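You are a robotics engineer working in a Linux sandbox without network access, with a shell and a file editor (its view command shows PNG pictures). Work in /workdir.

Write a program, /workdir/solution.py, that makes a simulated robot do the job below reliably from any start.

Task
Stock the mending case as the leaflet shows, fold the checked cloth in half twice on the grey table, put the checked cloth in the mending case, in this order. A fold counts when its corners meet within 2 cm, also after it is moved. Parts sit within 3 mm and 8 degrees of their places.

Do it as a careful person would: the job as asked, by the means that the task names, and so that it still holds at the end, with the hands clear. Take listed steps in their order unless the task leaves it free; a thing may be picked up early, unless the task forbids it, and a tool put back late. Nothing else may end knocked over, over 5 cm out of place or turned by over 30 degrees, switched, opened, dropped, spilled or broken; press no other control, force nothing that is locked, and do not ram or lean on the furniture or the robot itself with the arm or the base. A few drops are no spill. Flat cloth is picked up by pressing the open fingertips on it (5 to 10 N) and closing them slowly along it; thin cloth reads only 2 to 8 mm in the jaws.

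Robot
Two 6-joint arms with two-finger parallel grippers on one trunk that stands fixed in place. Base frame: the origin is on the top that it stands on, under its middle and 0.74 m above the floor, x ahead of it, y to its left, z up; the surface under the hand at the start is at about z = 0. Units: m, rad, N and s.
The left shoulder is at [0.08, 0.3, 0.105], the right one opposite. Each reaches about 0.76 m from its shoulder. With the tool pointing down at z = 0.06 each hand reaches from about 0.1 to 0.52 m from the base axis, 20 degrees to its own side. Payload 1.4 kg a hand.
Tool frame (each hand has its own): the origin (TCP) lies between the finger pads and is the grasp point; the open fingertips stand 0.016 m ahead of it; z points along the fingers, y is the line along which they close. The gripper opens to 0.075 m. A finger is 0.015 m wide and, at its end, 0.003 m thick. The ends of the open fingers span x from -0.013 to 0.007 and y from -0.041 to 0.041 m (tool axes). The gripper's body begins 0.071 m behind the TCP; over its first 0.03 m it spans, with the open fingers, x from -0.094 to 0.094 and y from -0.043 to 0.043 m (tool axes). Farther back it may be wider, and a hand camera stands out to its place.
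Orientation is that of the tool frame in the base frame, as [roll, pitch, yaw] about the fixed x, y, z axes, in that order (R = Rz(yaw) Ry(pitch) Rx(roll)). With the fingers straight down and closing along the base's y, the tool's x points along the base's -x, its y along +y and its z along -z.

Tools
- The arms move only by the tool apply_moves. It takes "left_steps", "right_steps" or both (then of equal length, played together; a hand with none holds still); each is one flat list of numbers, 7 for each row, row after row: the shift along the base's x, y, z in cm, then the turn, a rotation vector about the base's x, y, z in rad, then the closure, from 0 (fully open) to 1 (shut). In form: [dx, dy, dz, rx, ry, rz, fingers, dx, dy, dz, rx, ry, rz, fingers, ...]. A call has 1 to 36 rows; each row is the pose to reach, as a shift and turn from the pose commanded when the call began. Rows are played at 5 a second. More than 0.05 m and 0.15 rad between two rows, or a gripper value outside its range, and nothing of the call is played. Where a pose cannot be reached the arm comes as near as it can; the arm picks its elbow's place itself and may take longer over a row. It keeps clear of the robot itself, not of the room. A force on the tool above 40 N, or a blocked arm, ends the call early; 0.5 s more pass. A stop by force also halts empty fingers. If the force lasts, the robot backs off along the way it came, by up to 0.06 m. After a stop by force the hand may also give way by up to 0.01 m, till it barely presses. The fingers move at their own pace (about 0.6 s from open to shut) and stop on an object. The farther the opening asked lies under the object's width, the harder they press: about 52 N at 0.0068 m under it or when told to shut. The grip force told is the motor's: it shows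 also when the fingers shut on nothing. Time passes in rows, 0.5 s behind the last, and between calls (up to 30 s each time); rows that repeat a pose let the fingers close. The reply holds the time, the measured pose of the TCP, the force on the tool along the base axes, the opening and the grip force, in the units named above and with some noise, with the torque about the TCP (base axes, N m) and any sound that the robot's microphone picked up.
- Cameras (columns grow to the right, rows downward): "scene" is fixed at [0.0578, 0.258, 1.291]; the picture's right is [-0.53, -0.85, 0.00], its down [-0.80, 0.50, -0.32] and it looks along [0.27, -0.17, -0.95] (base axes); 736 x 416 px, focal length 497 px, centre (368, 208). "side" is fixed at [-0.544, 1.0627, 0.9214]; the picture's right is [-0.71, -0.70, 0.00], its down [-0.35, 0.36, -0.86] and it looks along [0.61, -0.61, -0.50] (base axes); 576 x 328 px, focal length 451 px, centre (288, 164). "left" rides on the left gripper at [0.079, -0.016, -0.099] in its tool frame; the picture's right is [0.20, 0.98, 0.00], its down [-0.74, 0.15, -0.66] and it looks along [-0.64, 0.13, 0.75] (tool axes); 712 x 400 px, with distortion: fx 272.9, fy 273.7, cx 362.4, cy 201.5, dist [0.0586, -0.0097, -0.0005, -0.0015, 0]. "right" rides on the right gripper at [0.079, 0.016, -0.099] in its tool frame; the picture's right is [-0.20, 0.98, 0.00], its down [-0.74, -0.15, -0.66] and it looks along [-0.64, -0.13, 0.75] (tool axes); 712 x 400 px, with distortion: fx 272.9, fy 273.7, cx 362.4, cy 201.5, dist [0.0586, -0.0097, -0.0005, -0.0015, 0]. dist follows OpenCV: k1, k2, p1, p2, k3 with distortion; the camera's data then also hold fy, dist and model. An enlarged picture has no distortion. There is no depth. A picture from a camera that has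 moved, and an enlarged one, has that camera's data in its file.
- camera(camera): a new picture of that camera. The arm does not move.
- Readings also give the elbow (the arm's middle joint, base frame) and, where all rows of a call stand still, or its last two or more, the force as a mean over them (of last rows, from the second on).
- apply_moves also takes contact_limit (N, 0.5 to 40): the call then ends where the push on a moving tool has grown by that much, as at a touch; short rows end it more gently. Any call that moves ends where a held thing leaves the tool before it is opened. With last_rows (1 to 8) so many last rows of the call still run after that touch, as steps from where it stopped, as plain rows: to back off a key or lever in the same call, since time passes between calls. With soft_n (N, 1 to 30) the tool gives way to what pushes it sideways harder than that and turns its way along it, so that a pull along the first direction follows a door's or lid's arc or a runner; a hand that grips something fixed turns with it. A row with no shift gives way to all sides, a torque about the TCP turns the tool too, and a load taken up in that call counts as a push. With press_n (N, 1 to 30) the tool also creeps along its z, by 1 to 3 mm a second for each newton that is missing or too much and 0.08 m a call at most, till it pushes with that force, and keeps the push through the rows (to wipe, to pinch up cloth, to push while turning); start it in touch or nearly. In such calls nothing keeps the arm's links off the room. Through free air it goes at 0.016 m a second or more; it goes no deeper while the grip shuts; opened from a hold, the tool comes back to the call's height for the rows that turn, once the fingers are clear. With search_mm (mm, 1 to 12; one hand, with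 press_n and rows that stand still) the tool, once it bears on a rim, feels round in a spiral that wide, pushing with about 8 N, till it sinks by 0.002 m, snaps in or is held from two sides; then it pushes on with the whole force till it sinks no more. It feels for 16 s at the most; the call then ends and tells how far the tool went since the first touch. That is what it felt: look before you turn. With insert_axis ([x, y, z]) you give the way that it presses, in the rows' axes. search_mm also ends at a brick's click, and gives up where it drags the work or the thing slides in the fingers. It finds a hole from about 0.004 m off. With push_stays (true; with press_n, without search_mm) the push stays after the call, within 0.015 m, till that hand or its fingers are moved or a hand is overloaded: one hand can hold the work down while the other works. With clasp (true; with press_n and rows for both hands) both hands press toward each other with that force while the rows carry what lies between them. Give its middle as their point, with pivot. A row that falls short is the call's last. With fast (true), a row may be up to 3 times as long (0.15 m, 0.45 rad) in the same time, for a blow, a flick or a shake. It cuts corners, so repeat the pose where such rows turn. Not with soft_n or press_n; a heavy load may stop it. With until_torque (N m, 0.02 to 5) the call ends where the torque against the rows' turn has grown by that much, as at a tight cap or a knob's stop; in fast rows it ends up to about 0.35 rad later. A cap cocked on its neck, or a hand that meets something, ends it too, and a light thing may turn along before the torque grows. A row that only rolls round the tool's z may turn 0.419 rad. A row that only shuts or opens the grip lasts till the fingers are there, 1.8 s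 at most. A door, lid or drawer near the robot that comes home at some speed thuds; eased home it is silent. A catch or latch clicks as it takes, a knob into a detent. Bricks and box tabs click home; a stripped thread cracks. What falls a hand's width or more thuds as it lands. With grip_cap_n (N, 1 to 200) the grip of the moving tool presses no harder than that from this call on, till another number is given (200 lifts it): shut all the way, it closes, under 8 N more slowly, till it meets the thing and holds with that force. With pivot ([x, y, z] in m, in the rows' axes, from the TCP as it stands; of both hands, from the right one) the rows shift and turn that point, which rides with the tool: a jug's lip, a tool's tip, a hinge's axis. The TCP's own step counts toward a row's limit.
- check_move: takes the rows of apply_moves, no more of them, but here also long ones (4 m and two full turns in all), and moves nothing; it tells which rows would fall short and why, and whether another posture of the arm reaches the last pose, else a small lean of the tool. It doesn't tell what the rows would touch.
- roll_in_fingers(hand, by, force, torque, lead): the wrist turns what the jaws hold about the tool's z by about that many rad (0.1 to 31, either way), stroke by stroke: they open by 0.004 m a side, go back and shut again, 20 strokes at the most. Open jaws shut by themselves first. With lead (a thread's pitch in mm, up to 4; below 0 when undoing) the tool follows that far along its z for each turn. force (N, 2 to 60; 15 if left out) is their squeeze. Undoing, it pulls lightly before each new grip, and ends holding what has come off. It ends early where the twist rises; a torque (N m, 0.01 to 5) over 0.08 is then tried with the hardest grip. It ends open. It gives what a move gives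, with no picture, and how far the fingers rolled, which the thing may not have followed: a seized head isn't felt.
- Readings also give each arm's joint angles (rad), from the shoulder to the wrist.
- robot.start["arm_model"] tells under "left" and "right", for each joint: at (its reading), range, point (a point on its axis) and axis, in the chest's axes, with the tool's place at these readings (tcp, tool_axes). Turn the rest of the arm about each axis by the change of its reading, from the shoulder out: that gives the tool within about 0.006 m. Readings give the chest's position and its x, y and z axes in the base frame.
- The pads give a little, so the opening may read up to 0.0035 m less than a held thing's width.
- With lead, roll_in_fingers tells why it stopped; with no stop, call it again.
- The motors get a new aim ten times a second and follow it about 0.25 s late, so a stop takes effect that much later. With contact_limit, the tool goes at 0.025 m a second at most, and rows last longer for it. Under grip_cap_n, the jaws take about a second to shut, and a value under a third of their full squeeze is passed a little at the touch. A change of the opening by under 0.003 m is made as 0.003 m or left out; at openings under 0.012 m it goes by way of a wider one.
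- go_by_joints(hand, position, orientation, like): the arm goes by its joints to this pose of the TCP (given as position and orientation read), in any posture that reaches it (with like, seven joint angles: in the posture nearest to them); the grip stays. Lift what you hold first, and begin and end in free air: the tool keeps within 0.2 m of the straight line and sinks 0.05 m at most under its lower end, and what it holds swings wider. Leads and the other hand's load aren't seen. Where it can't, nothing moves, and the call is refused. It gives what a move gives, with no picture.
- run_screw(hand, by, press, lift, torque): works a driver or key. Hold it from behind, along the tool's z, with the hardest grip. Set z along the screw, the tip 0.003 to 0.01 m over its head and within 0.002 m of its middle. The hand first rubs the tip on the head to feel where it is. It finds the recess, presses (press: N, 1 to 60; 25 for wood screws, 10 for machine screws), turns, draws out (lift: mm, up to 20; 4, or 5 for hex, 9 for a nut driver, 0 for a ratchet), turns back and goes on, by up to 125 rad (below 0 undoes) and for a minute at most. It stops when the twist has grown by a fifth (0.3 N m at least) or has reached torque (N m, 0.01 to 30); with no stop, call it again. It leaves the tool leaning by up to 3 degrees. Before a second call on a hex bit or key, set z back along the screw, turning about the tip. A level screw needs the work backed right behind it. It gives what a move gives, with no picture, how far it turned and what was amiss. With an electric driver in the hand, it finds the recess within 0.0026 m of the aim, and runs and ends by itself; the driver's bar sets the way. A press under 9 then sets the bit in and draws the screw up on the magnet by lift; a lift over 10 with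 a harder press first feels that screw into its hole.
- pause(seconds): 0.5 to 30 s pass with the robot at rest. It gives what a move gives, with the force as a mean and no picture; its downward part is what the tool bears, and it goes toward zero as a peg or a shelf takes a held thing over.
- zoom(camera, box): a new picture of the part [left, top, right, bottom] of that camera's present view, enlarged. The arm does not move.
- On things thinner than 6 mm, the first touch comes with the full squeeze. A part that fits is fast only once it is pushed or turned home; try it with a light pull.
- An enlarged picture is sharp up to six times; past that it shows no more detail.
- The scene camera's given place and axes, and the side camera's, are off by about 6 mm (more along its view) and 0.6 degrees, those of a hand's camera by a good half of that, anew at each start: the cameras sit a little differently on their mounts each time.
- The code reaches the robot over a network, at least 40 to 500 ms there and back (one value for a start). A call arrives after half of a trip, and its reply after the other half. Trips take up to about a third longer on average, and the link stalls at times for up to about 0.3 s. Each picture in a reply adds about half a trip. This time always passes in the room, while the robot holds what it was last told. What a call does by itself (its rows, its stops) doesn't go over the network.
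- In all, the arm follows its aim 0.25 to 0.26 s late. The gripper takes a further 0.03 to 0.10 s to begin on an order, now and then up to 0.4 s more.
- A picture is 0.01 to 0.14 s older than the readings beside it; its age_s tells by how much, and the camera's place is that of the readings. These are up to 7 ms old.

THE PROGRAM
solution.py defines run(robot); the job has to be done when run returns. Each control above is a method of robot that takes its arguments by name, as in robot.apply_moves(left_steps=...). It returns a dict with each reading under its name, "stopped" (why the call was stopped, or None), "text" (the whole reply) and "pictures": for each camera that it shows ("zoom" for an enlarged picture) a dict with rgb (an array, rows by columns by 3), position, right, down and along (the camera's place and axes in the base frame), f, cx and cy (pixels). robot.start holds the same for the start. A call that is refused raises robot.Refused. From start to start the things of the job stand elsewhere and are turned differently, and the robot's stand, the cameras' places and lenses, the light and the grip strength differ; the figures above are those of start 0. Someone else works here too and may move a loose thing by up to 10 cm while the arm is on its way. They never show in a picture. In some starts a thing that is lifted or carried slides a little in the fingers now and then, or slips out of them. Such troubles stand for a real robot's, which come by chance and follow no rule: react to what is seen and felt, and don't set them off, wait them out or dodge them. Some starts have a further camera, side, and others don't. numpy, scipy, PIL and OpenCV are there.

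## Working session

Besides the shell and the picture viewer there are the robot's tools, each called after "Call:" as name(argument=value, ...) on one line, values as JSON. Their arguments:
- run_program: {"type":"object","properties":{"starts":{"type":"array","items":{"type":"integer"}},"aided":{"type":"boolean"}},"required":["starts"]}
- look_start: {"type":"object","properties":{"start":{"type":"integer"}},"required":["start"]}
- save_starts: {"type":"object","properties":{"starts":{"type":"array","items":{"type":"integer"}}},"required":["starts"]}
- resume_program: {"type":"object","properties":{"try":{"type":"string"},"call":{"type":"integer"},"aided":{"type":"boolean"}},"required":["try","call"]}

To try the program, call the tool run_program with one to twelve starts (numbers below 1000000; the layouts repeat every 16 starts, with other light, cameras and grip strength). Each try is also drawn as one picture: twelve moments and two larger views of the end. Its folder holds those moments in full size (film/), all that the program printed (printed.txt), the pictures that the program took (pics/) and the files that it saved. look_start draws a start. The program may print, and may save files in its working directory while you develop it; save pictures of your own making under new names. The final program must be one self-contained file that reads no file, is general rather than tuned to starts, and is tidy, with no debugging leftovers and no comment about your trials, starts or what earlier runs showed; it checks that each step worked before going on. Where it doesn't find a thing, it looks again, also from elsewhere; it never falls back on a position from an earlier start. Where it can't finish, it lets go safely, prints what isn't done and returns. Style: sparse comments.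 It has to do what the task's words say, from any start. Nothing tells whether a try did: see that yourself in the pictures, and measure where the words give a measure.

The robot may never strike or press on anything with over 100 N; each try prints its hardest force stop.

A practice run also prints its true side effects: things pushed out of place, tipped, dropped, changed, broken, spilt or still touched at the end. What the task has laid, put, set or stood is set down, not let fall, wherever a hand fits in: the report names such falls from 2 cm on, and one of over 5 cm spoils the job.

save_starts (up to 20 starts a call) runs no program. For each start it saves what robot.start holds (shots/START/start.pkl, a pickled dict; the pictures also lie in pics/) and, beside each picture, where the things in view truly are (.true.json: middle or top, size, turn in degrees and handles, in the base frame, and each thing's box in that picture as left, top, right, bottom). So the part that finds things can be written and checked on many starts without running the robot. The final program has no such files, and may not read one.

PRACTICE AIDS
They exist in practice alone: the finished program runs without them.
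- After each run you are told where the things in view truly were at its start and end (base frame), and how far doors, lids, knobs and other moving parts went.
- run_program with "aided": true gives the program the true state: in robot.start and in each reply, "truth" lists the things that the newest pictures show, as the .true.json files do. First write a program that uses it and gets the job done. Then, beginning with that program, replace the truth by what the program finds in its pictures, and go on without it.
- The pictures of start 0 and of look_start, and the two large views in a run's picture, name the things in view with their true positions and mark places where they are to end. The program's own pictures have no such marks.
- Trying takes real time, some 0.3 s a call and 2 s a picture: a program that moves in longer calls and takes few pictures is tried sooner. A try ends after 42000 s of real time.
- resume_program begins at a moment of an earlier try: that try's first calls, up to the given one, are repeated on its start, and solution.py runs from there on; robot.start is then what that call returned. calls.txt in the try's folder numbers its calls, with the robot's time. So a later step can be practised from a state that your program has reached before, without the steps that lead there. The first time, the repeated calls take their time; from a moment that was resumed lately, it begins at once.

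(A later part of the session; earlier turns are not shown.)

```bash
cd /workdir && cp -r src old/src_v21 && cat src/6_stock.py
```

```text
# ---------------------------------------------------------------- stocking

ORDER = ('pin pot', 'tape measure', 'thimble', 'needle tube', 'teal', 'orange', 'pink', 'grey', 'brown')
PINCH = np.array([0, 0, .009])
PARTS_MIDDLE, PARTS_SPREAD = np.array([[.1, -.2, 0], [.46, .27, 1]])


def around(part, spare):
    return part.middle + grid(*[[-1, 1]] * 3) * (abs(part.axis) * part.shape.height / 2 + part.shape.radius * .7 + spare)


def standing_lean(axes):
    """The lean of the hand at which a held part with this axis stands upright."""
    return np.arctan2(-axes[..., 0], -axes[..., 2])


class Stocker:
    """Finds the parts and sets them into the case with the right hand."""

    def __init__(self, rig):
        self.rig, self.room, self.arm = rig, rig.room, rig.right
        self.spots = self.room.free_spots(.003)
        self.unseen = np.ones(len(self.spots))
        self.searches = self.failures = 0
        self.fallen = None

    def known(self, name):
        return next((part for part in self.room.parts if part.known and part.name == name), None)

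    def detect(self, view, spots):
        """Parts that stand near the spots, and the fallen one however it lies."""
        view = view.reduced(2500 / np.median(view.scale(spots)))
        parts = [part for name in ORDER for part in find_standing(view, name, spots)]
        if self.fallen and not self.known(self.fallen.name):
            parts += find_fallen(view, self.fallen.name, spots)
        for part in parts:
            sunk = self.room.grounded(part.middle)[2] + part.shape.resting_height(part.axis) - part.middle[2]
            part.foot = part.foot + (view.eye - part.middle) * sunk.clip(0) / (view.eye - part.middle)[2]
            if part.name in THREADS:
                part.name = thread_of(view, part)
                part.shape = SHAPES[part.name]
        return distinct(parts)

    def note(self, view, within=np.inf):
        """Add what is new in the view to the room."""
        near = (norm(self.spots - view.eye) < within) & view.shows(view.project(self.spots + .02 * Z))
        self.unseen[near] = .1 * self.unseen[near] if within < np.inf else np.minimum(self.unseen[near], .28)
        if not self.fallen or self.known(self.fallen.name):
            near &= self.spots[:, 2] == 0
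        for part in self.detect(view, self.spots[near]) if near.any() else ():
            doubtful = part.name in THREADS or any(old.name == part.name for old in self.room.parts)
            if part.merit > .38 and not any(old.distance(part.middle) < .006 or doubtful and old.hides(part.middle[None], view.eye)
                                            for old in self.room.parts):
                self.room.parts.append(part)
                dev('noted', part)  #D

    def search(self):
        """Look where least has been seen, in turn with the scene camera and with the hand."""
        arm, case = self.arm, self.room.case
        centre, radius = (self.fallen.foot, .1 + .03 * self.searches) if self.fallen else (apply(case, PARTS_MIDDLE), PARTS_SPREAD)
        interest = (self.unseen + .01) * np.exp(-norm((self.spots - centre) / radius) ** 4)
        sample = self.rig.random.choice(self.spots, 300, p=interest / interest.sum())
        if self.searches % (3 if self.fallen else 5) == 0:
            arm.stand_aside(sample)
            for spot in [centre] if self.fallen and not self.searches else apply(case, grid([-.08, .25], [-.16], [0])):
                self.note(self.rig.look(spot + grid([-.19, .19], [-.22, .22], [0])))
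        else:
            tools = np.concatenate([arm.viewpoints(spot, (.24, .34), 25, .03) for spot in sample[:30]])
            tools = tools[tools[:, 2, 3] > .11]
            covered = arm.sees(tools, sample) & (norm(sample - place(tools @ arm.mount)[:, None]) < .4)
            arm.go_to_any(tools[np.argsort(-covered.sum(1))])
            self.note(arm.look(sample if self.fallen else None), .5)
        self.searches += 1

    def face(self, part):
        """Go where the hand camera has a close and slanting view of the part."""
        arm = self.arm
        tools = arm.viewpoints(part.middle, (.19, .3), 600)
        tools = tools[tools[:, 2, 3] > .1]
        eyes = place(tools @ arm.mount)
        steepness = np.maximum(unit(eyes - part.middle)[:, 2] - .8, 0)
        arm.go_to_any(tools[np.argsort(arm.effort(tools) + 40 * steepness - 6 * self.room.in_sight(part, eyes))])

    def inspect(self, part):
        """Name a part from near by, or strike it off. One that cannot be faced loses merit."""
        part.merit -= 1
        self.face(part)
        self.room.parts.remove(part)
        view, nearby = self.arm.look(around(part, .025)), grid(span(.018, .003), span(.018, .003), [0])
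        found = self.detect(view, self.room.grounded(part.middle + nearby))
        if found and not found[0].upright:
            found = distinct(found + self.detect(view, self.room.grounded(found[0].middle + nearby)))
        dev('inspected', part, found)  #D
        sure = [new for new in found if new.merit > (.42 if new is found[0] else .55) and (new.upright or new is found[0])]
        for new in sure[::-1]:
            for old in self.room.parts:
                old.known &= old.name != new.name
            self.room.parts[:] = [old for old in self.room.parts if norm(old.middle - new.middle) > .017
                                  and (old.upright or old.known or old.merit > new.merit - .1)] + [new]
            new.known = True

    def find(self, name):
        def likelihood(part):
            alike = part.name == name or part.name in THREADS and name in THREADS
            return part.merit + alike * (3 if part.name == name or self.known(part.name) else 2)

        last_search = min(self.searches + 9, 24)
        for _ in range(40):
            if self.known(name):
                return self.known(name)
            wanted = 2 if self.searches < last_search - 6 else 0
            doubtful = [part for part in self.room.parts if not part.known and likelihood(part) > wanted]
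            if doubtful:
                self.inspect(max(doubtful, key=likelihood))
            elif self.searches < last_search:
                self.search()
            else:
                break
        self.fallen = self.fallen or Part(name, apply(self.room.case, PARTS_MIDDLE))
        raise Trouble('it was not found')

    def seat(self, name, mouth=False):
        x, y, top, bottom = SEATS[name]
        return apply(self.room.case, [x, y, top if mouth else bottom])

    def holds(self, part, leans, spare, without=None):
        """Tool poses that hold a part, with their leans and costs, the cheapest first."""
        arm, outward = self.arm, heading(self.arm.outward(part.foot))
        point = part.foot + (part.shape.reach + TIP - PINCH[2]) * Z if part.upright else part.middle + .003 * Z
        turns = span(2 if part.upright else 3.1, .1)
        turns, leans = grid(turns[abs(hand_down(outward + turns)[:, :, 1] @ part.axis) < .45], leans).T
        matrices = hand_down(outward + turns, leans)
        tools = pose(point - matrices @ PINCH, matrices)
        room = np.min([arm.clearance(each, part.shape.width + spare, without=without)
                       for each in (tools, backed(tools, .025), backed(tools, .05), shifted(tools, .04 * Z))]
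                      + [arm.clearance(tools, part.shape.width + closing, without=without) for closing in (0, spare / 2)], 0)
        strain = np.nan_to_num(np.maximum(-.62 - backward(arm.root, tools)[:, 2], 0))
        costs = 2 * abs(leans - .1) + .4 * abs(turns) + .02 / np.clip(room, 1e-4, .012) + 20 * strain
        if part is without:
            costs += 3 * ~self.room.in_sight(part, place(tools @ arm.mount))
        if not part.upright:
            axes = np.array([part.righted(-matrix[:, 2]).axis @ matrix for matrix in matrices])
            costs += 40 * abs(standing_lean(axes) - .15) + 30 * abs(axes[:, 1])
        order = [i for i in np.argsort(costs) if room[i] > .001]
        return tools[order], leans[order], costs[order]

    def grasps(self, part):
        """Grasps and their openings, first those in which the part can go straight to its seat."""
        for all_leans in (np.arange(-.5, .81, .1), np.arange(-.55, 1, .025)):
            _, leans, costs = self.holds(Part(part.name, self.seat(part.name)), all_leans, .008, part)
            seat_costs = dict(zip(leans[::-1], costs[::-1]))
            options = [(cost + seat_costs.get(lean, 50) + .02 / spare + self.failures * self.rig.random.uniform(0, 4), tool, spare)
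                       for spare in (.028, .016) for tool, lean, cost in zip(*self.holds(part, all_leans, spare, part))]
            for _, tool, spare in sorted(options, key=lambda option: option[0]):
                yield tool, part.shape.width + spare

    def approach(self, part):
        """Bring the open hand behind a grasp that the robot's own check passes, and return that grasp."""
        arm, refused = self.arm, []
        for grasp, opening in self.grasps(part):
            if len(refused) < 10 and all(norm(rotvec(grasp @ inverse(other))) > .12 for other in refused):
                dev('grasp', backward(self.arm.root, grasp), 'lean', np.arccos(min(1, -grasp[2, 2])), opening)  #D
                arm.set_opening(opening)
                if arm.gets_to(backed(grasp, .05)) and self.rig.allows({arm: line(arm.goal, shifted(grasp, -.003 * Z), .01)}):
                    return grasp
                refused.append(grasp)
        part.known, part.merit = False, -1
        raise Trouble('it cannot be reached')

    def sight(self, part, level, reach):
        """Find the part anew with the hand camera and return its shift; it is struck off if it has gone."""
        view = self.arm.look(around(part, reach + .006))
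        fitted = refound(view, part, level, reach)
        dev('sighted', part, fitted)  #D
        if fitted.merit < .35:
            self.room.parts.remove(part)
            self.lose(part)
            raise Trouble('it is no longer where it was')
        shift, part.foot, part.axis = fitted.middle - part.middle, fitted.foot, fitted.axis
        return shift

    def pick(self, part):
        arm = self.arm
        grasp, level = self.approach(part), part.foot[2]
        self.note(arm.look(), .28)
        grasp = shifted(grasp, self.sight(part, level, .016))
        if arm.clearance([grasp], without=part)[0] < -.004:
            raise Trouble('something is in the way')
        arm.glide(backed(grasp, .045))
        arm.settle(grasp, .01)
        for _ in range(3):
            grasp = shifted(grasp, self.sight(part, level, .008))
            miss = apply(inverse(grasp) @ arm.tool, PINCH) - PINCH
            dev('grasp miss', miss * 1000)  #D
            if (abs(miss) < .002).all():
                break
            arm.settle(shifted(arm.goal, -grasp[:3, :3] @ miss))
        arm.set_opening(part.shape.width - .002, 5, grip_cap_n=25)
        arm.set_opening(0, 1)
        if abs(arm.gap - part.shape.width + .001) > .005:
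            raise Trouble('the fingers did not close on it')
        self.room.parts.remove(part)
        self.fallen = None
        arm.held = held = part.moved(inverse(arm.tool)).righted(-Z)
        held.foot, held.axis = held.foot * [1, 0, 1], unit(held.axis * [1, 0, 1])
        self.check_hold(carried=False)
        arm.glide(arm.raised(arm.goal, .022 + .7 * self.room.grounded(part.foot)[2]), .008)

    def holding(self):
        return self.arm.gap > self.arm.held.shape.width - .006 and self.arm.read('finger_force') > 3

    def check_hold(self, carried=True):
        """Measure how the part sits in the fingers."""
        arm, held = self.arm, self.arm.held.moved(self.arm.tool)
        if not self.holding():
            raise Trouble('it slipped out of the fingers')
        view = arm.look(around(held, .008))
        if carried:
            view.hidden_below = HIDDEN_BELOW[held.name]
        fitted = fit_held(view, arm.held.moved(arm.tool), arm.tool[:3, 1], carried)
        dev('held', fitted.moved(inverse(arm.tool)), level=1 if norm(fitted.foot - held.foot) > .0004 else 2)  #D
        if fitted.merit < .35:
            raise Trouble('it is not seen in the fingers')
        arm.held = fitted.moved(inverse(arm.tool))

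    def see_case(self, last):
        """The case's frame as the arm has it in its present posture."""
        arm = self.arm
        view, held = arm.look(), [arm.held.moved(arm.tool)] if arm.held else []
        for doubt in (.002, .005) if last is not self.room.case else (.004, .0015):
            camera = fit_case(view, last, doubt, self.room.parts + held)
            if camera is not None:
                return view.frame @ inverse(camera)
        raise Trouble('the case is not where it was')

    def held_in_case(self, case):
        """The held part in the case's frame, and that frame seen anew."""
        self.check_hold()
        case = self.see_case(case)
        part = self.arm.held.moved(inverse(case) @ self.arm.tool)
        dev('in case', part, 'off', (part.foot - SEATS[part.name][:3]) * 1000, 'drift', (apply(case, SEATS[part.name][:3]) - self.seat(part.name, True)) * 1000)  #D
        return part, case

    def standing_poses(self, spot, most_lean=PI):
        """Tool poses that stand the held part on the spot, the best first, and the room round them."""
        arm, held = self.arm, self.arm.held
        turns = span(2, .1)
        matrices = hand_down(heading(arm.outward(spot)) + turns, np.clip(standing_lean(held.axis), -most_lean, most_lean))
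        tools = pose(spot + held.shape.resting_height(matrices @ (held.axis * [1, 0, 1])) * Z - matrices @ held.middle, matrices)
        room = np.min([arm.clearance(each, held.shape.width + .008)
                       for each in (tools, backed(tools, .025), backed(tools, .05), shifted(tools, .04 * Z))], 0)
        # What the hand cannot tip far enough is set down crosswise, to be taken from its other end.
        strain = abs(abs(turns) - 1.6 * (standing_lean(held.axis) < -.7))
        order = [i for i in np.argsort(.4 * strain + .02 / np.clip(room, 1e-4, .012)) if room[i] > -.001]
        return tools[order], room[order]

    def push_down(self, depth, case):
        self.arm.quiver(line(self.arm.goal, shifted(self.arm.goal, -depth * Z), .001 if depth < .011 else .002, rows=6), 1.15)
        return self.held_in_case(case)

    def insert(self):
        arm, name = self.arm, self.arm.held.name
        x, y, top, bottom = SEATS[name]
        dev_drop(self)  #D
        arm.go_to_any(shifted(self.standing_poses(self.seat(name))[0], (top - bottom + .016) * Z))
        part, case = self.held_in_case(self.room.case)
        for _ in range(3):
            upright = rot(case[:3, :3] @ np.cross(part.axis, Z))
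            hover = pose(apply(case, [x, y, top + .004]), upright) @ pose(-apply(case, part.foot)) @ arm.tool
            if arm.clearance([hover, shifted(hover, (bottom - top - .004) * Z)]).min() < -.003:
                raise Trouble('it has turned in the fingers')
            arm.settle(hover)
            part, case = self.held_in_case(case)
            if part.axis[2] > np.cos(.035):
                break
        hover = shifted(hover, case[:3, :3] @ ([x, y, top + .003] - part.foot))
        for attempt in range(12):
            arm.settle(hover)
            part, case = self.push_down(.0105, case)
            if .001 < top - part.foot[2] < .0035:
                part, case = self.push_down(.004, case)
            if part.foot[2] < top - .003:
                break
            if part.axis[2] < np.cos(.12) or norm(part.foot - [x, y, top]) > .008:
                raise Trouble('it has slid in the fingers')
            eye = apply(inverse(case), place(arm.tool @ arm.mount))
            on_rim = eye + (part.foot - eye) * (top - .0003 - eye[2]) / (part.foot[2] - eye[2])
            scatter = rot(2.4 * attempt * Z) @ X * .0005 * np.sqrt(max(attempt - 1, 0))
            hover = shifted(hover, case[:3, :3] @ flat([x, y, top] - on_rim + scatter) * (.6 if attempt else .8))
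            dev('on rim', (on_rim - [x, y, top]) * 1000)  #D
        else:
            raise Trouble('it does not go in')
        dev('PECKS', name, attempt + 1)  #D
        for _ in range(3):
            part, case = self.push_down(part.foot[2] - bottom + .004, case)
            if part.foot[2] < bottom + .0015:
                break
        arm.glide(shifted(arm.goal, (arm.tool[2, 3] - arm.goal[2, 3]) * Z))
        part = self.release()
        if not self.sits(part, case):
            self.face(part)
            if not self.sits(part, self.room.case):
                raise Trouble('it does not sit in its place')
        part.foot, part.axis = self.seat(name), Z

    def sits(self, part, case):
        case, seat = self.see_case(case), self.seat(part.name)
        view = self.arm.look(around(part, .008))
        view.frame, view.hidden_below = self.room.case @ inverse(case) @ view.frame, HIDDEN_BELOW[part.name]
        seen = fit_part(view, Part(part.name, seat), .0001, .02)
        dev('SEATED', seen, (seen.foot - seat) * 1000)  #D
        return seen.merit > .4 and norm(seen.foot - seat) < .0017 and seen.axis[2] > np.cos(.1)

    def release(self):
        arm, part = self.arm, self.arm.held.moved(self.arm.tool)
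        arm.held, part.known = None, True
        self.room.parts.append(part)
        arm.set_opening(part.shape.width + .01, 3)
        arm.withdraw()
        if norm(place(arm.goal) - place(arm.tool)) > .009:
            arm.retake_aim()
        return part

    def set_aside(self):
        """Stand the held part, as upright as the hand can, on a free spot within easy reach."""
        arm, room = self.arm, self.room
        spots = self.spots[(self.unseen < .3) & (apply(inverse(room.case), self.spots)[:, 1] < .06)][::23]
        ease = (np.minimum(room.distance(flat(spots) + .03 * Z), .06) - .5 * abs(norm(spots - flat(place(arm.root))) - .3)
                - .1 * norm(spots - place(arm.tool)) + room.on_table(spots, .05))
        for lean in np.arange(min(abs(standing_lean(arm.held.axis)), 1.1), -.01, -.07):
            choices = (self.standing_poses(spot, lean) for spot in spots[np.argsort(-ease)[:300:10]])
            tools = [tools[0] for tools, clear in choices if len(tools) and clear[0] > .001]
            if tools:
                break
        else:
            raise Trouble('there is no room to set it down')
        arm.go_to_any(shifted(np.array(tools), .02 * Z))
        self.check_hold()
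        part = arm.held.moved(arm.tool)
        spot = room.grounded(part.middle)
        dev('ASIDE', spot, 'lean', standing_lean(arm.held.axis), lean)  #D
        arm.quiver(line(arm.goal, shifted(arm.tool, spot + (part.shape.resting_height(part.axis) - .003) * Z - part.middle), .002), 1)
        part = self.release()
        if part.axis[2] < .995:
            part.foot, part.axis, part.known, self.fallen = spot, Z, False, part
            self.lose(part)

    def recover(self):
        """Get the hand free and empty after a step that did not work."""
        arm = self.arm
        self.rig.call('pause', seconds=.5)
        if norm(place(arm.goal) - place(arm.tool)) > .009 or arm.halted:
            arm.retake_aim()
        if arm.held is not None and self.holding():
            arm.glide(arm.raised(arm.goal, .03), .008)
            with suppress(Trouble):
                self.check_hold()
            self.set_aside()
            return
        if arm.held is not None:
            self.fallen, arm.held = Part(arm.held.name, self.room.grounded(tip(arm.tool))), None
            self.lose(self.fallen)
        if arm.tool[2, 3] < .07:
            arm.set_opening(min(arm.gap + .012, OPEN))
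            arm.withdraw()

    def lose(self, part):
        dev('LOST', part)  #D
        self.unseen[norm(self.spots - part.foot) < .13], self.searches = 1, 0

    def fell_home(self):
        """Whether the fallen part has dropped into its seat."""
        part = Part(self.fallen.name, self.seat(self.fallen.name))
        if norm(self.fallen.foot - part.foot) > .05:
            return False
        self.face(part)
        if not self.sits(part, self.room.case):
            return False
        self.room.parts[:] = [old for old in self.room.parts if norm(old.middle - part.middle) > .017] + [part]
        part.known = True
        return True

    def stock(self, name):
        """Set a part in its place. Returns the fault if that cannot be done."""
        save_state(self, self.rig, name[:4].strip())  #D
        self.fallen, self.searches = None, 0
        for self.failures in range(10):
            try:
                if self.failures:
                    self.recover()
                    self.rig.stand_aside(self.room.case_area())
                    follow_case(self.rig)
                if not (self.fallen and self.fell_home()):
                    self.pick(self.find(name))
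                    self.insert()
                return None
            except SETBACKS as trouble:
                reason = trouble
                dev('TROUBLE', name, repr(reason), [(x.name, x.lineno) for x in traceback.extract_tb(trouble.__traceback__)][1:4])  #D
        with suppress(*SETBACKS):
            self.recover()
        return f'set the {name}{" spool" * (name in THREADS)} in its place ({reason})'

    def stock_all(self):
        """Stock the case in the leaflet's order. Returns what could not be done."""
        while len(self.room.parts) < len(ORDER) and self.searches < 8:
            self.search()
        return [fault for fault in map(self.stock, ORDER) if fault]
```

```bash
cd /workdir && cat src/3_room.py | sed -n 85,146p && sed -n '/def clearance/,/def go_to_any/p' src/5_robot.py | head -130
```

```text
    light = np.log(view.soft.mean(2) + 10)
    drawings = grid([.3], np.linspace(-.17, .17, 9), np.linspace(.04, .2, 5))
    drawings[:, 0] = drawings[:, 2] * LEAFLET[2, 0] / LEAFLET[2, 2]

    def merit(frames):
        inner, outer = (view.project(apply(frames, points + k * inward)) for k in (.004, -.008))
        step = np.clip((lookup(light, inner) - lookup(light, outer)) / .2, -1, 1)
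        drawn = lookup(view.colour('wood') * view.free, view.project(apply(frames, drawings))).mean(1)
        return (step * view.shows(outer)).mean(1) + np.minimum(drawn, .25)
    return best_fitting(merit, (np.arange(.4, .7, .007), span(.6, .012), span(.3, .04)),
                        (span(.008, .002), span(.012, .002), span(.04, .01)))


class Room:
    """What stands where, as far as it has been seen."""

    def __init__(self):
        self.table = self.leaflet = self.case = None
        self.parts = []

    def on_table(self, points, margin=0.):
        return (abs(apply(inverse(self.table), points)) < TABLE_HALF - margin)[..., :2].all(-1)

    def case_area(self):
        return apply(self.case, grid([-.03, 0, .03, .06, .14, .22, .3], span(.13, .0325), [0]))

    def grounded(self, points):
        """The points let down onto the table or the case."""
        x, y, _ = np.moveaxis(apply(inverse(self.case), points), -1, 0)
        inside = (CASE_FRONT < x) & (x < CASE_BACK) & (abs(y) < CASE_SIDE)
        return flat(points) + np.multiply.outer(inside * np.where(x < TRAY_FRONT, BOARD, TRAY_FLOOR), Z)

    def far_distance(self, points):
        """Distance to the leaflet and to the walls that may stand behind and beside the table."""
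        local = apply(inverse(self.table), points)
        walls = np.minimum(TABLE_HALF[0] - local[..., 0], TABLE_HALF[1] + .04 - abs(local[..., 1]))
        if self.leaflet is None:
            return walls
        local = apply(inverse(self.leaflet), points)
        slope = unit(LEAFLET[2] - LEAFLET[1])
        local[..., 0] = local[..., 0] * slope[2] - local[..., 2] * slope[0]
        return np.minimum(walls, box_distance(local, [0, -.21, -1], [.15, .21, .29]))

    def distance(self, points, without=None):
        near = self.far_distance(points)
        low = points[..., 2] < .12
        things = [part.distance(points[low]) for part in self.parts if part is not without]
        if self.case is not None:
            things.append(case_distance(apply(inverse(self.case), points[low])))
        near[low] = np.min([near[low]] + things, 0)
        return near

    def in_sight(self, part, eyes):
        """From which places nothing stands before the part."""
        rays = part.middle + unit(eyes - part.middle)[:, None] * np.arange(.02, .16, .01)[:, None]
        return np.minimum(self.distance(rays, part), body_distance(rays)).min(1) > .008

    def free_spots(self, step):
        spots = self.grounded(apply(self.table, grid(span(TABLE_HALF[0], step), span(TABLE_HALF[1], step), [0])))
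        above = spots + .004 * Z
        near = [self.far_distance(above), body_distance(above), case_distance(apply(inverse(self.case), above))]
        return spots[np.min(near, 0) > .002]
    def clearance(self, tools, gap=None, held=None, without=None, alone=False):
        """The least room round the arm at each tool pose; -1 where it is out of reach."""
        joints = backward(self.root, np.array(tools))
        reached = in_range(joints - self.offsets)
        room = np.full(len(joints), -1.)
        if not reached.any():
            return room
        frames = links(self.root, joints[reached])
        hand = np.vstack([finger_balls(max(self.gap, self.opening) if gap is None else gap),
                          HAND_BALLS * self.mirror])
        if held is not None:
            hand = np.vstack([hand, held.balls()])
        sets = (*LINK_BALLS, hand)
        points = np.concatenate([apply(frame, balls[:, :3]) for frame, balls in zip(frames, sets)], 1)
        around = np.minimum(self.room.distance(points, without), points[..., 2] + .004) - np.vstack(sets)[:, 3]
        near = [around.min(1), self_clearance(self.side, joints[reached], hand),
                self_clearance(self.side, joints[reached] - self.offsets, hand) - .002]
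        if not alone:
            near.append(self.apart(joints[reached], self.other.joints))
        room[reached] = np.min(near, 0)
        return room

    def sweep(self, stops):
        """Closely spaced tool poses on a way through the stops along which the joints turn evenly."""
        way = [stops[:1]]
        for start, end in zip(stops, stops[1:]):
            first, last = backward(self.root, np.array([start, end]))
            count = int((abs(last - first) * [.4, .4, .4, .3, .2, .13]).sum() / .012) + 2
            tools = forward(self.root, np.linspace(first, last, count))
            tools[:, 2, 3] = np.maximum(tools[:, 2, 3], np.linspace(start[2, 3], end[2, 3], count))
            way.append(tools[1:])
        return np.concatenate(way)

    def raised(self, tool, height):
        """A reachable pose above the tool, leaning out or drawn in where it has to be."""
        outward = self.outward(place(tool))
        choices = np.array([nudged(tool, np.r_[height * Z - pull * outward, lean * np.cross(outward, Z)])
                            for pull in (0, .02, .05, .1) for lean in (0, .15, .3, .5, .8)])
        return next(iter(choices[self.reaches(choices, .03)]), tool)

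    def ways(self, start, end):
        yield [start, end]
        for height in (.05, .07, .09, .11, .13, .16, .2):
            yield [start, *(self.raised(tool, max(height - tool[2, 3], 0)) for tool in (start, end)), end]
        ends = backward(self.root, np.array([start, end]))
        for spread in np.linspace(.1, .7, 120):
            first, last = forward(self.root, ends + self.rig.random.normal(0, spread, (2, 6)) * [1, 1, 1, 1, .3, 1])
            yield [start, self.raised(first, .04), self.raised(last, .04), end]

    def travel(self, end, margin=.014):
        """Go to a pose through free air."""
        start = self.tool
        at_ends = self.clearance([start, end], held=self.held)
        at_ends = np.maximum(at_ends * (at_ends > -1), [-.06, -.01]) - .002
        for stops in self.ways(start, end):
            if (self.clearance(stops[1:], held=self.held) < min(0, *at_ends)).any():
                continue
            way = self.sweep(stops)
            gone = np.r_[0, np.cumsum(norm(np.diff(place(way), axis=0)))]
            needed = np.minimum(margin, np.minimum(at_ends[0] + .15 * gone, at_ends[1] + .15 * (gone[-1] - gone)))
            if (self.clearance(way, held=self.held) >= needed)[gone > .004].all() and self.rig.allows({self: paced(way)}):
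                self.follow(paced(way))
                if self.halted:
                    self.retake_aim()
                    self.glide(end)
                return
        raise Trouble(f'the {self.side} arm has no free way')

    def steps(self, aims, openings):
        turns = rotvec(aims @ inverse(self.aim))
        for last, turn in zip(turns, turns[1:]):
            if norm(turn - last) > PI:
                turn -= 2 * PI * unit(turn)
        rows = np.c_[100 * (place(aims) - place(self.aim)), turns, np.clip(1 - openings / OPEN, 0, 1)]
        return {f'{self.side}_steps': rows.ravel().tolist()}

    def follow(self, tools, openings=None, **options):
        return self.rig.play({self: (tools, openings)}, **options)

    def glide(self, end, step=.015, **options):
        return self.follow(line(self.goal, end, step) + [end], **options)

    def withdraw(self, distance=.055):
        """Draw the hand back along its fingers, or lift it where that is out of reach."""
        end = backed(self.goal, distance)
        free = self.reaches(end, 0) and self.rig.allows({self: [end]})
        self.glide(end if free else self.raised(self.goal, distance), .01)

    def quiver(self, tools, strengths):
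        """Follow the poses with a small shake of all joints, which cancels their friction."""
        shake = np.outer(strengths * (-1) ** np.arange(len(tools)), QUIVER)
        self.follow([*forward(self.root, backward(self.root, np.array(tools)) + shake), tools[-1], tools[-1]])

    def settle(self, end, step=.015):
        way = line(self.goal, end, step)
        self.quiver(way + [end] * 8, np.r_[np.zeros(len(way)), np.linspace(1.9, .5, 8)])

    def pressing(self, tool, force, push=0 * Z):
        """The pose to command so that the soft joints press the fingertips down with this force, and push them aside."""
        joints = backward(self.root, tool)
        levers = (tip(forward(self.root, joints + 1e-4 * np.eye(6))) - tip(tool)) / 1e-4
        return forward(self.root, joints + levers @ (push - force * Z) / STIFFNESS)

    def leaning(self, tools):
        """The poses, smoothly leant outward about the fingertips where they are out of reach."""
        leans, rows = np.arange(0, 1.2, .03), np.arange(len(tools))
        axes = np.cross(self.outward(tip(np.array(tools))), Z)
        needed = np.array([leans[self.reaches(swung(tool, np.outer(leans, axis)), .04).argmax()]
                           for tool, axis in zip(tools, axes)])
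        needed = (needed - .05 * abs(rows[:, None] - rows)).max(1)
        return [swung(tool, lean * axis) for tool, lean, axis in zip(tools, needed, axes)]

    def set_opening(self, opening, rows=2, **options):
        start = min(self.gap, OPEN) if self.opening < self.gap - .002 else self.opening
        openings = np.r_[np.linspace(start, opening, rows + 1)[1:], opening, opening]
        return self.follow([self.goal] * len(openings), openings, **options)

    def retake_aim(self):
        """Command the present pose anew: pressing and stops leave the commanded one uncertain."""
        self.aim = self.read_pose
        with suppress(Trouble):
            self.rig.call('go_by_joints', hand=self.side, position=self.read('position').tolist(),
                          orientation=self.read('orientation').tolist(), like=self.read('joint angles').tolist())
            self.halted = False

    def viewpoints(self, target, distances, count=400, margin=.02):
        """Free tool poses from which the camera has the target in front of the fingers."""
        draw = self.rig.random.uniform
        yaw = heading(self.outward(target)) + draw(-1.9, 1.9, count) * draw(.2, 1, count)
        tilts = rot(draw(-.4, .4, (count, 3)) * [1, 1, 0])
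```

```bash
cd /workdir && cat t150.py | head -40; cat src/dev_hooks.py | head -70; ls runs/191_start536 | head -30
```

```text
from devlib import *
exec(open('src/dev_hooks.py').read().split('def load_state')[1].join(['def load_state','']).split('\ndef ')[0])
f=load_state(open('runs/186_start408/state_ready1.pkl','rb').read())
for a in f.rig.arms: print(a.side, a.joints.round(2), place(a.tool).round(3), a.offsets.round(3), a.read('joint angles'))
print(place(f.rig.scene.frame))
fo=FirstFold(f.rig,f.sheet); fo.within_reach()
a=f.rig.left; t=a.leaning([fo.tool(a,.05,.05)])
print(place(t[0]), a.clearance(t), a.clearance(t,alone=True))


import pickle, time, sys, traceback
np.set_printoptions(precision=4, suppress=True, linewidth=250)
D = dict(n=0, clock=0, truth=[], log=None, views=None, nv=0, all={})
def dev(*a, level=1):
    if D['log'] is None: D['log'] = open('log.txt', 'w')
    def f(x):
        if isinstance(x, (np.ndarray, float, np.floating)): return np.round(np.asarray(x, float), 1 if np.nanmax(np.abs(x), initial=0) > 3.2 else 4)
        return x
    if level <= 2: print(f"{D['n']} {D['clock']:.0f}s", ' ' * (level - 1) * 3, *map(f, a), file=D['log'], flush=True)
def keep(view, camera):
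    if D['views'] is None: D['views'] = open('views.pkl', 'wb')
    rig = camera.rig; arm = getattr(rig, camera.name) if camera.name != 'scene' else None
    who = [f.name for f in traceback.extract_stack()[-7:-2] if f.name not in ('look', 'take')]
    view.number = D['nv']; D['nv'] += 1
    pickle.dump(dict(n=D['n'], camera=camera.name, focal=view.focal, centre=view.centre, frame=view.frame, cast=view.cast, screens=view.screens, truth=D['truth'], who=who,
                     case=rig.room.case, table=rig.room.table, leaflet=rig.room.leaflet, tool=arm and arm.tool, mount=arm and arm.mount, gap=arm and arm.gap, read=arm and arm.read_joints(),
                     held=arm and arm.held and (arm.held.name, arm.held.foot, arm.held.axis), parts=[(p.name, p.foot, p.axis, p.known) for p in rig.room.parts]), D['views']); D['views'].flush()
    dev('view', view.number, camera.name, who[-1], level=2)
def note_call(rig, control, arguments, reply):
    D['n'] += 1; D['clock'] = reply.get('clock', D['clock'])
    if control in ('zoom', 'camera'): D['truth'] = reply.get('truth', []); rig.room.case is not None and true_corners(rig)
    if control == 'apply_moves':
        extra = [l for l in reply['text'].split('\n') if not l.startswith(('left_', 'right_', 'clock', 'chest', 'truth')) and 'joints allow' not in l]
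        opts = {k: v for k, v in arguments.items() if 'steps' not in k}
        for h in ('left', 'right'):
            if h + '_steps' in arguments:
                dev('move', h[0], len(arguments[h + '_steps']) // 7, opts or '', place(getattr(rig, h).tool) * 1000, 'F', reply[h + '_contact_force'], 'gap', reply[h + '_finger_gap'], reply[h + '_finger_force'], *extra, level=1 if extra and not opts else 2)
def save_state(obj, rig, tag):
    robot, rig.robot = rig.robot, None
    def plain(o, memo={}):
        return o
    class P(pickle.Pickler):
        def persistent_id(self, o):
            return o.__name__ if isinstance(o, type) and globals().get(o.__name__) is o and o.__module__ == Rig.__module__ else None
    with open(f'state_{tag}.pkl', 'wb') as f: P(f).dump(obj)
    rig.robot = robot; dev('STATE', tag)
def load_state(data):
    import io
    class U(pickle.Unpickler):
        def persistent_load(self, name): return globals()[name]
    return U(io.BytesIO(data)).load()
def resume(robot):
    robot.start = {**robot.start, **robot.pause(seconds=.5)} if 'left_position' not in robot.start else robot.start
    st = min(map(load_state, globals().get('STATES') or [STATE]), key=lambda s: sum(norm(np.array(getattr(s, 'rig', s).reading[k]) - robot.start[k]) for k in ('left_position', 'right_position')) + .01 * abs(getattr(s, 'rig', s).reading['clock'] - robot.start['clock'])); rig = getattr(st, 'rig', st); rig.robot = robot; rig.call('pause', seconds=.5)
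    for a in rig.arms:
        a.opening = a.gap if a.read('finger_force') < 3 else 0
        if norm(place(a.aim) - place(a.read_pose)) > .012: a.retake_aim()
    return st, rig
def dev_cloth(tag):
    for c in D['truth']:
        if c['name'] == 'checked cloth':
            C = np.array(c['own_corners']) * 1000; d = np.sort(norm(C[:, None] - C)[np.triu_indices(4, 1)]); d = d[d < 120]
            show = lambda v: ','.join(str(int(round(x))) for x in v)
            if len(d) == 2:
                text = ' '.join(f'{i}{j}:{show(C[j, :2] - C[i, :2])} z{show(C[[i, j], 2])}' for i in range(4) for j in range(i + 1, 4) if norm(C[i] - C[j]) < 120)
            elif len(d) == 6: text = f'@{show(C[:, :2].mean(0))} ' + ' '.join(f'{i}:{show(C[i] - C[0])}' for i in (3, 2, 1))
            else: text = ' '.join(map(show, C))
            dev('cloth', tag, '|', text, '| max', int(d.max(initial=0)), c['top_z'], c['lies_open'])
def true_corners(rig):
    for c in D['truth']:
        if c['name'] == 'mending case' and 'top' in c: D['tcase'] = np.array([c['top'][0] - .18, c['top'][1], 0])
    for c in D['truth']:
        if c['name'] == 'checked cloth' and 'tcase' in D: return apply(rig.room.case, np.array(c['own_corners']) - D['tcase'])
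def dev_corner(arm, corner):
    C = true_corners(arm.rig)
    if corner is None: dev('corner', arm.side, None)
    elif C is not None:
        e = (C - corner) * 1000; dev('corner', arm.side[0], traceback.extract_stack()[-3].name, *[f'{i}:{x[0]:.0f},{x[1]:.0f},{x[2]:.0f}' for i, x in enumerate(e) if norm(x) < 45])
calls.txt
film
film.png
log.txt
pics
printed.txt
solution.py
state_brow.pkl
state_fold1.pkl
state_fold2.pkl
state_grey.pkl
state_need.pkl
state_oran.pkl
state_pin.pkl
state_pink.pkl
state_ready1.pkl
state_ready2.pkl
state_slid.pkl
state_stocked.pkl
state_tape.pkl
state_teal.pkl
state_thim.pkl
views.pkl
```

```bash
cd /workdir && cat > t160.py <<'E'
from devlib import *
import glob
exec(open('src/dev_hooks.py').read().split('def load_state')[1].join(['def load_state','']).split('\ndef ')[0])
seen={}
for p in sorted(glob.glob('runs/1[89]*_start*/state_pin.pkl'))[::-1]:
    s=int(p.split('start')[1].split('/')[0])
    if s%16 in seen: continue
    try: st=load_state(open(p,'rb').read())
    except Exception as e: continue
    r=st.rig.room
    loc=np.array([apply(inverse(r.table),q.foot) for q in r.parts])
    i=abs(loc[:,1]).argmax()
    seen[s%16]=(s,place(r.table).round(3),round(float(heading(r.table[:3,0])),2),r.parts[i].name,loc[i].round(3))
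for k in sorted(seen): print(k,*seen[k])
E
python3 t160.py; ./lg 191_start536 'TROUBLE|ASIDE|grasp \[|STATE' | head -30
```

```text
0 544 [ 0.351  0.071 -0.   ] -0.01 thimble [-0.008 -0.546  0.   ]
1 529 [ 0.3   -0.059  0.   ] 0.01 needle tube [ 0.136 -0.539  0.   ]
2 546 [ 0.306 -0.171 -0.   ] -0.01 tape measure [-0.161 -0.492  0.   ]
3 547 [ 0.29  -0.169  0.   ] 0.01 grey [ 0.007 -0.543  0.   ]
4 532 [ 0.295 -0.171  0.   ] 0.01 thimble [ 0.066 -0.541  0.   ]
5 533 [0.354 0.078 0.   ] 0.01 brown [-0.037 -0.557  0.   ]
6 534 [0.343 0.087 0.   ] 0.01 teal [ 0.004 -0.565  0.   ]
7 535 [ 0.306 -0.174  0.   ] 0.01 grey [ 0.106 -0.577  0.   ]
8 536 [ 0.299 -0.025  0.   ] 0.01 brown [-0.167 -0.519  0.   ]
9 537 [ 0.343 -0.118  0.   ] 0.01 grey [ 0.11  -0.549  0.   ]
10 538 [ 0.355 -0.018  0.   ] 0.01 needle tube [-0.021 -0.568  0.   ]
11 539 [ 0.283 -0.167  0.   ] 0.01 pin pot [ 0.047 -0.496  0.   ]
12 540 [ 0.356  0.088 -0.   ] -0.01 thimble [-0.047 -0.575  0.   ]
13 541 [ 0.311 -0.064  0.   ] 0.0 orange [-0.017 -0.555  0.   ]
14 542 [0.347 0.081 0.   ] 0.01 teal [-0.079 -0.532  0.   ]
15 543 [0.353 0.08  0.   ] 0.01 grey [ 0.224 -0.55   0.   ]
91 154s STATE pin
94 158s grasp [-0.3494 0.4124 0.1462 -0.6419 0.008 0.0012] lean 0.1 0.057
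100 166s TROUBLE pin pot Trouble('it is no longer where it was') [('pick', 1691), ('sight', 1683)]
113 194s grasp [-0.5069 0.625 -0.1791 -0.5302 0.0012 -0.0921] lean 0.1 0.057
154 255s STATE tape
157 262s grasp [-1.9464 -0.3616 0.9245 -0.6619 0.0587 0.4328] lean 0.1 0.064
170 284s TROUBLE tape measure Trouble('the right arm cannot get there') [('insert', 1770), ('go_to_any', 1238)]
176 293s ASIDE [-0.0316 -0.5569 0. ] lean 0.0938 0.0939
177 297s TROUBLE tape measure Stopped('stopped in row 14 (right hand): the arm was blocked (forearm on something outside); the commanded pose is now the measured one') [('recover', 1863), ('set_aside'
184 306s ASIDE [-0.0355 -0.5585 0. ] lean 0.0938 0.0938
185 310s TROUBLE tape measure Stopped('stopped in row 12 (right hand): the arm was blocked; the commanded pose is now the measured one') [('recover', 1863), ('set_aside', 1847), ('quiver', 1172)]
192 318s ASIDE [-0.0373 -0.5594 0. ] lean 0.0938 0.0938
206 341s grasp [-2.0506 0.0928 0.5283 -0.6269 0.1155 1.6122] lean 0.1 0.064
245 409s STATE thim
248 413s grasp [-0.2328 0.7402 -0.3658 -0.4569 0.0059 0.0006] lean 0.1 0.045
281 461s STATE need
284 467s grasp [-0.9734 -0.1034 0.6566 -0.6442 0.0168 0.006 ] lean 0.1 0.044
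317 516s STATE teal
329 532s grasp [-0.9542 0.2078 0.398 -0.6966 0.0164 0.0033] lean 0.1 0.0525
366 589s STATE oran
366 589s grasp [-1.237 0.039 0.582 -0.6779 -0.0611 -0.9096] lean 0.1 0.0525
403 649s STATE pink
403 649s grasp [-0.7305 -0.139 0.7577 -0.706 0.014 0.0045] lean 0.1 0.0525
437 703s STATE grey
440 709s grasp [-0.6987 0.4438 0.0871 -0.6179 0.0134 0.002 ] lean 0.1 0.0525
473 758s STATE brow
473 758s grasp [-0.1413 0.8562 -0.5519 -0.6863 0.0042 -0.0009] lean 0.4 0.0525
508 812s STATE stocked
527 852s STATE ready1
586 960s STATE fold1
```

```bash
cd /workdir && sed -n '/def viewpoints/,/^class Rig/p' src/5_robot.py | sed -n 8,70p; grep -nE '^(16[4-9]|17[0-6]) ' runs/191_start536/log.txt | cut -c1-220; sed -n 168,176p runs/191_start536/calls.txt | cut -c1-200
```

```text
        tools = pose(target - (matrices @ sight[..., None])[..., 0], matrices)
        return tools[self.clearance(tools, held=self.held) > margin]

    def sees(self, tools, points):
        """Which points the camera has in view, beside the fingers, at each tool pose."""
        shares = self.camera.pixels(apply(inverse(tools @ self.mount), points)) / self.camera.size
        across, down = abs(shares[..., 0] - .5), shares[..., 1]
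        return (across < .45) & (down > .06) & (down < .38 + across)

    def effort(self, tools):
        return abs(backward(self.root, tools) - self.joints) @ [1, 1, .7, .5, .5, .3]

    def gets_to(self, tool):
        try:
            self.travel(tool)
        except Trouble:
            if self.halted:
                if self.held:
                    raise
                self.retake_aim()
            return False
        return True

    def go_to_any(self, tools):
        if not any(map(self.gets_to, tools[:8])):
            raise Trouble(f'the {self.side} arm cannot get there')

    def stand_aside(self, points, postures=RESTS):
        """Leave the scene camera's sight of the points, and the room above them."""
        joints = np.array([[swing, *posture, 0, 0] for swing in span(1.8, .15) for posture in postures])
        tools = np.concatenate([[self.tool], forward(self.root, joints)])
        tools = tools[self.clearance(tools, held=self.held) > .03]
        eyes = place(self.rig.scene.frame), points.mean(0) + 9 * Z
        hidden = [sum(screened(points, eye, centres, radii + spare).mean() for eye, spare in zip(eyes, (.015, .08)))
                  for centres, radii in map(self.bulk, backward(self.root, tools))]
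        tools = tools[np.argsort(np.array(hidden) + .002 * self.effort(tools))]
        if len(tools) and self.effort(tools[0]) > .01:
            self.go_to_any(tools)

    def calibrate(self, sightings):
        """Fit joint offsets, camera mount and root to pairs of joint readings and camera frames."""
        readings, cameras = map(np.array, zip(*sightings))
        doubt = np.r_[[.04] * 6, [.004] * 3, [.006] * 3, .02, .02, .005, .012, .012, 1e-4]

        def model(unknown):
            return unknown[:6], nudged(self.given_mount, unknown[6:12]), nudged(ROOTS[self.side], unknown[12:])

        def misses(shares):
            offsets, mount, root = model(shares * doubt)
            miss = backward(root, cameras @ inverse(mount)) - readings - offsets - sag(readings + offsets)
            miss = np.nan_to_num(miss / PLAY, nan=50)
            return np.r_[(miss / (1 + (norm(miss)[:, None] / 6) ** 2) ** .4).ravel(), shares]
        fit = least_squares(misses, np.zeros(18))
        self.offsets, self.mount, self.root = model(fit.x * doubt)
        dev('calibrated', self.side, fit.x * doubt * 1000, 'rms', np.sqrt((fit.fun[:-18].reshape(-1, 6) ** 2).mean(0)) * PLAY * 1000, level=1 if len(sightings) > 8 else 2)  #D


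def strides(way, step, turn):
    """How many such steps or turns lie between each pose and the next."""
    return np.maximum(norm(np.diff(place(way), axis=0)) / step, norm(rotvec(way[1:] @ inverse(way[:-1]))) / turn)


def paced(way):
220:164 273s     move r 2  [  27.5 -440.5   71.5] F [-0.1, 0.2, 1.2] gap 0.0636 0.0
221:165 277s     move r 15  [  25.9 -442.3   23.7] F [-0.1, 1.1, -1.0] gap 0.0636 0.0
222:166 277s     view 56 right sight
223:166 277s  sighted tape measure[  25.4 -444.1    0. ][-0.  0.  1.]0.93 tape measure[  25.9 -443.9    0.2][-0.  0.  1.]0.89
224:166 277s  grasp miss [ 0.1038 -1.2558  0.9968]
225:167 280s     move r 7 {'grip_cap_n': 25} [  25.8 -442.3   23.6] F [-0.9, -1.4, 0.1] gap 0.0348 7.1
226:168 282s     move r 3  [  26.1 -442.3   23.6] F [-1.2, 0.9, 0.6] gap 0.0346 22.7
227:169 282s     view 57 right check_hold
228:169 282s  held tape measure[ 1.2 -0.4 23.6][-0.09 -0.   -1.  ]0.93
229:170 284s     move r 4  [  26.7 -440.7   42.4] F [-1.1, 0.2, -0.9] gap 0.0346 22.2
230:170 284s  TROUBLE tape measure Trouble('the right arm cannot get there') [('insert', 1770), ('go_to_any', 1238)]
231:172 287s     move r 5  [  26.3 -442.7   71.7] F [-0.9, 0.2, -1.5] gap 0.0346 22.5
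232:173 287s     view 58 right check_hold
233:173 287s  held tape measure[ 1.2 -0.3 23.6][-0.09 -0.   -1.  ]0.96
234:175 293s  move r 14  [ -30.9 -558.4   49. ] F [4.8, 6.2, 0.1] gap 0.0346 22.6 the right forearm leant on something, up to 14 N
235:176 293s     view 59 right check_hold
236:176 293s  held tape measure[ 1.3 -0.3 23.6][-0.09 -0.   -1.  ]0.94
237:176 293s  ASIDE [-0.0316 -0.5569  0.    ] lean 0.0938 0.0939
168 282.1 s apply_moves
169 282.4 s zoom
170 284.2 s apply_moves
171 285.6 s pause
172 287.4 s apply_moves
173 287.7 s zoom
174 289.8 s check_move
175 293.4 s apply_moves
176 293.7 s zoom
```

```bash
cd /workdir && grep -n "def read\b\|def read(\|def read_joints\|def joints\|def tool\|def update\|self.joints =\|self.tool =\|self.joints," src/5_robot.py; sed -n '/^class Arm/,/def bulk/p' src/5_robot.py | head -70; cat devlib.py | head -40
```

```text
74:    def read(self, key):
80:    def read_joints(self):
88:    def joints(self):
92:    def tool(self):
class Arm:
    """One arm. Poses are true ones; only aim, the commanded pose, is in the motors' terms."""

    def __init__(self, rig, side):
        self.rig, self.room, self.side, self.root = rig, rig.room, side, ROOTS[side]
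        self.camera = Camera(rig, side)
        self.take_reading()
        self.aim = self.read_pose
        self.mount = self.given_mount = inverse(self.aim) @ self.camera.frame
        self.offsets = np.zeros(6)
        self.opening = OPEN
        self.held, self.halted = None, False
        self.mirror = np.array([1, 1 if side == 'right' else -1, 1, 1])

    def read(self, key):
        return np.array(self.rig.reading[f'{self.side}_{key}'], float)

    def take_reading(self):
        self.read_pose = pose(self.read('position'), Rotation.from_euler('xyz', self.read('orientation')).as_matrix())

    def read_joints(self):
        return backward(ROOTS[self.side], self.read_pose)

    def true_joints(self, read_pose):
        joints = backward(ROOTS[self.side], read_pose) + self.offsets
        return joints + sag(joints)

    @property
    def joints(self):
        return self.true_joints(self.read_pose)

    @property
    def tool(self):
        return forward(self.root, self.joints)

    @property
    def goal(self):
        return forward(self.root, self.true_joints(self.aim))

    @property
    def gap(self):
        return float(self.read('finger_gap'))

    @property
    def other(self):
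        return self.rig.left if self is self.rig.right else self.rig.right

    def outward(self, point):
        return unit(flat(point - place(self.root)))

    def reaches(self, tools, margin=.015):
        return in_range(backward(self.root, tools) - self.offsets, margin)

    def aim_for(self, tools):
        joints = backward(self.root, np.array(tools))
        return forward(ROOTS[self.side], joints - sag(joints - sag(joints)) - self.offsets)

    def look(self, points=None, arms=()):
        """A view from the hand camera with the hand, the mast and the given arms masked out."""
        fingers = [[[x, side * (self.gap / 2 + y), z] for x, z in FINGER for y in (0, finger_thickness(z))]
                   for side in (1, -1)]
        body = grid([-.098, 0], [-.06, .06], [-.064, -.09])
        screens = [apply(inverse(self.mount), corners) for corners in (*fingers, body)]
        frame = self.tool @ self.mount
        view, given = self.camera.take(frame, screens + outlines(frame, arms), points)
        self.read_pose = given @ inverse(self.given_mount)
        view.frame = self.tool @ self.mount
        keep(view, self.camera)  #D
        return view

import glob,pickle,json,sys,time
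from mont import mont
def dev(*a,level=1,**k):
    if level<=VERB: print(*[np.round(x,4) if isinstance(x,(np.ndarray,float,np.floating)) else x for x in a])
VERB=1
for f in sorted(glob.glob('/workdir/src/[0-9]*.py')): exec(compile(open(f).read(),f,'exec'))
np.set_printoptions(precision=4,suppress=True,linewidth=200)
def picframe(p): return pose(p['position'],Rotation.from_matrix(np.array([p['right'],p['down'],p['along']]).T).as_matrix())
def shot(i,name='scene'):
    p=pickle.load(open(f'/workdir/shots/{i}/start.pkl','rb'))['pictures'][name]; rgb=p['rgb']
    if 'dist' in p:
        K=np.array([[p['f'],0,p['cx']-.5],[0,p['fy'],p['cy']-.5],[0,0,1]]); K2=K.copy(); K2[1,1]=p['f']; rgb=cv2.undistort(rgb,K,p['dist'],None,K2)
    return View(rgb,p['f'],(p['cx'],p['cy']),picframe(p),tint(grey_of(rgb))-TABLE_TINT)
def truth(i):
    T={}
    for j in range(i%16,36,16):
      for f in glob.glob(f'/workdir/shots/{j}/pics/*.true.json'):
        for t in json.load(open(f))['things']: T[(t['name'],tuple(t.get('centre',t.get('top'))))]=t
    return list(T.values())
def bgr(v): return np.ascontiguousarray(v.rgb[...,::-1].astype(np.uint8))
def dots(im,uv,col=(0,255,0),r=0):
    for u,v in uv.reshape(-1,2):
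        if 0<=u<im.shape[1]-1 and 0<=v<im.shape[0]-1: cv2.circle(im,(int(round(u)),int(round(v))),r,col,-1)
    return im
def truecase(i):
    tr=[t for t in truth(i) if t['name']=='mending case' and 'top' in t][0]['top']; return pose([tr[0]-.18,tr[1],0])
def trueparts(i):
    T=[t for t in json.load(open(f'/workdir/v/parts.json'))[str(i%16)].items()]
    return {k:np.array(v+[0.]) for k,v in T}
def fingers_in_camera(gap,mount=CAMERA):
    return [apply(inverse(mount),[[x,s*(gap/2+t),z] for x,z in FINGER for t in (0,finger_thickness(z))]) for s in (1,-1)]
def picview(f,cast=None,gap=.075):
    p=json.load(open(f[:-4]+'.json')); rgb=cv2.imread(f)[...,::-1]
    if 'dist' in p:
        K=np.array([[p['f'],0,p['cx']-.5],[0,p['fy'],p['cy']-.5],[0,0,1]]); K2=K.copy(); K2[1,1]=p['f']; rgb=cv2.undistort(rgb,K,np.array(p['dist']),None,K2)
    return View(rgb,p['f'],(p['cx'],p['cy']),picframe(p),tint(grey_of(rgb))-TABLE_TINT if cast is None else cast,fingers_in_camera(gap) if gap is not None else ())

def runviews(run):
    """views of a run: list of dicts with .view loaded lazily"""
    d=glob.glob(f'/workdir/runs/{run}')[0]; out=[]
```

```bash
cd /workdir && cat > t161.py <<'E'
from devlib import *
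exec(open('src/dev_hooks.py').read().split('def load_state')[1].join(['def load_state','']).split('\ndef ')[0])
st=load_state(open('runs/191_start536/state_tape.pkl','rb').read())
V=runviews('191_start536'); v=V[57]
rig=st.rig; a=rig.right; rig.allows=lambda *x,**k: True
p=st.known('tape measure'); rig.room.parts.remove(p)
a.held=Part(*v['held'][:2]); a.held.axis=v['held'][2]
rig.reading['right_finger_gap']=.0346; a.opening=0
a.read_pose=a.aim=a.aim_for(shifted(v['tool'],.019*Z))
print(a.joints, place(a.tool))
x,y,top,bottom=SEATS['tape measure']
T,room=st.standing_poses(st.seat('tape measure')); print(len(T),room[:8])
T=shifted(T,(top-bottom+.016)*Z)
a.follow=lambda *x,**k: print('follow')
for t in T[:3]:
    print(a.clearance([a.tool,t],held=a.held), backward(a.root,t), a.gets_to(t))
for q in rig.room.parts: print(q,q.known)
E
python3 t161.py
```

```text
Traceback (most recent call last):
  File "/workdir/t161.py", line 6, in <module>
    p=st.known('tape measure'); rig.room.parts.remove(p)
                                ~~~~~~~~~~~~~~~~~~~~~^^^
ValueError: list.remove(x): x not in list
```

```bash
cd /workdir && sed -i "s/^p=st.known.*/rig.room.parts=[Part(n,f,x) for n,f,x,k in v['parts']]/" t161.py && grep -n "class Part" -A8 src/*.py | head -14 && python3 t161.py
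```

```text
src/4_parts.py:93:class Part:
src/4_parts.py-94-    """A part with the middle of its foot and its axis."""
src/4_parts.py-95-
src/4_parts.py-96-    def __init__(self, name, foot, axis=Z, merit=1.):
src/4_parts.py-97-        self.name, self.shape, self.foot, self.axis, self.merit = name, SHAPES[name], foot, axis, merit
src/4_parts.py-98-        self.known = False
src/4_parts.py-99-    def __repr__(self): return f'{self.name}{np.round(self.foot * 1000, 1)}{np.round(self.axis, 2)}{self.merit:.2f}'  #D
src/4_parts.py-100-
src/4_parts.py-101-    @property
[-1.9372 -0.3827  0.8628 -0.5742  0.0621  0.4415] [ 0.0258 -0.4425  0.0426]
1 [-0.0007]
follow
[0.0173 0.0055] [-0.1529 -0.2386  0.7549 -0.5902  0.0207  0.175 ] True
grey[ 218.2 -433.1    0. ][0. 0. 1.]1.00 False
brown[ 134.8 -544.6    0. ][0. 0. 1.]1.00 False
thimble[ 490.  -398.8    0. ][0. 0. 1.]1.00 False
grey[ 239.7 -533.1    0. ][0. 0. 1.]1.00 False
grey[ 342.7 -526.5    0. ][0. 0. 1.]1.00 False
grey[ 593.9 -372.3    0. ][0. 0. 1.]1.00 False
needle tube[ 186.4 -477.3    0. ][0. 0. 1.]1.00 False
pin pot[ 246.1 -254.8    5. ][0. 0. 1.]1.00 False
```

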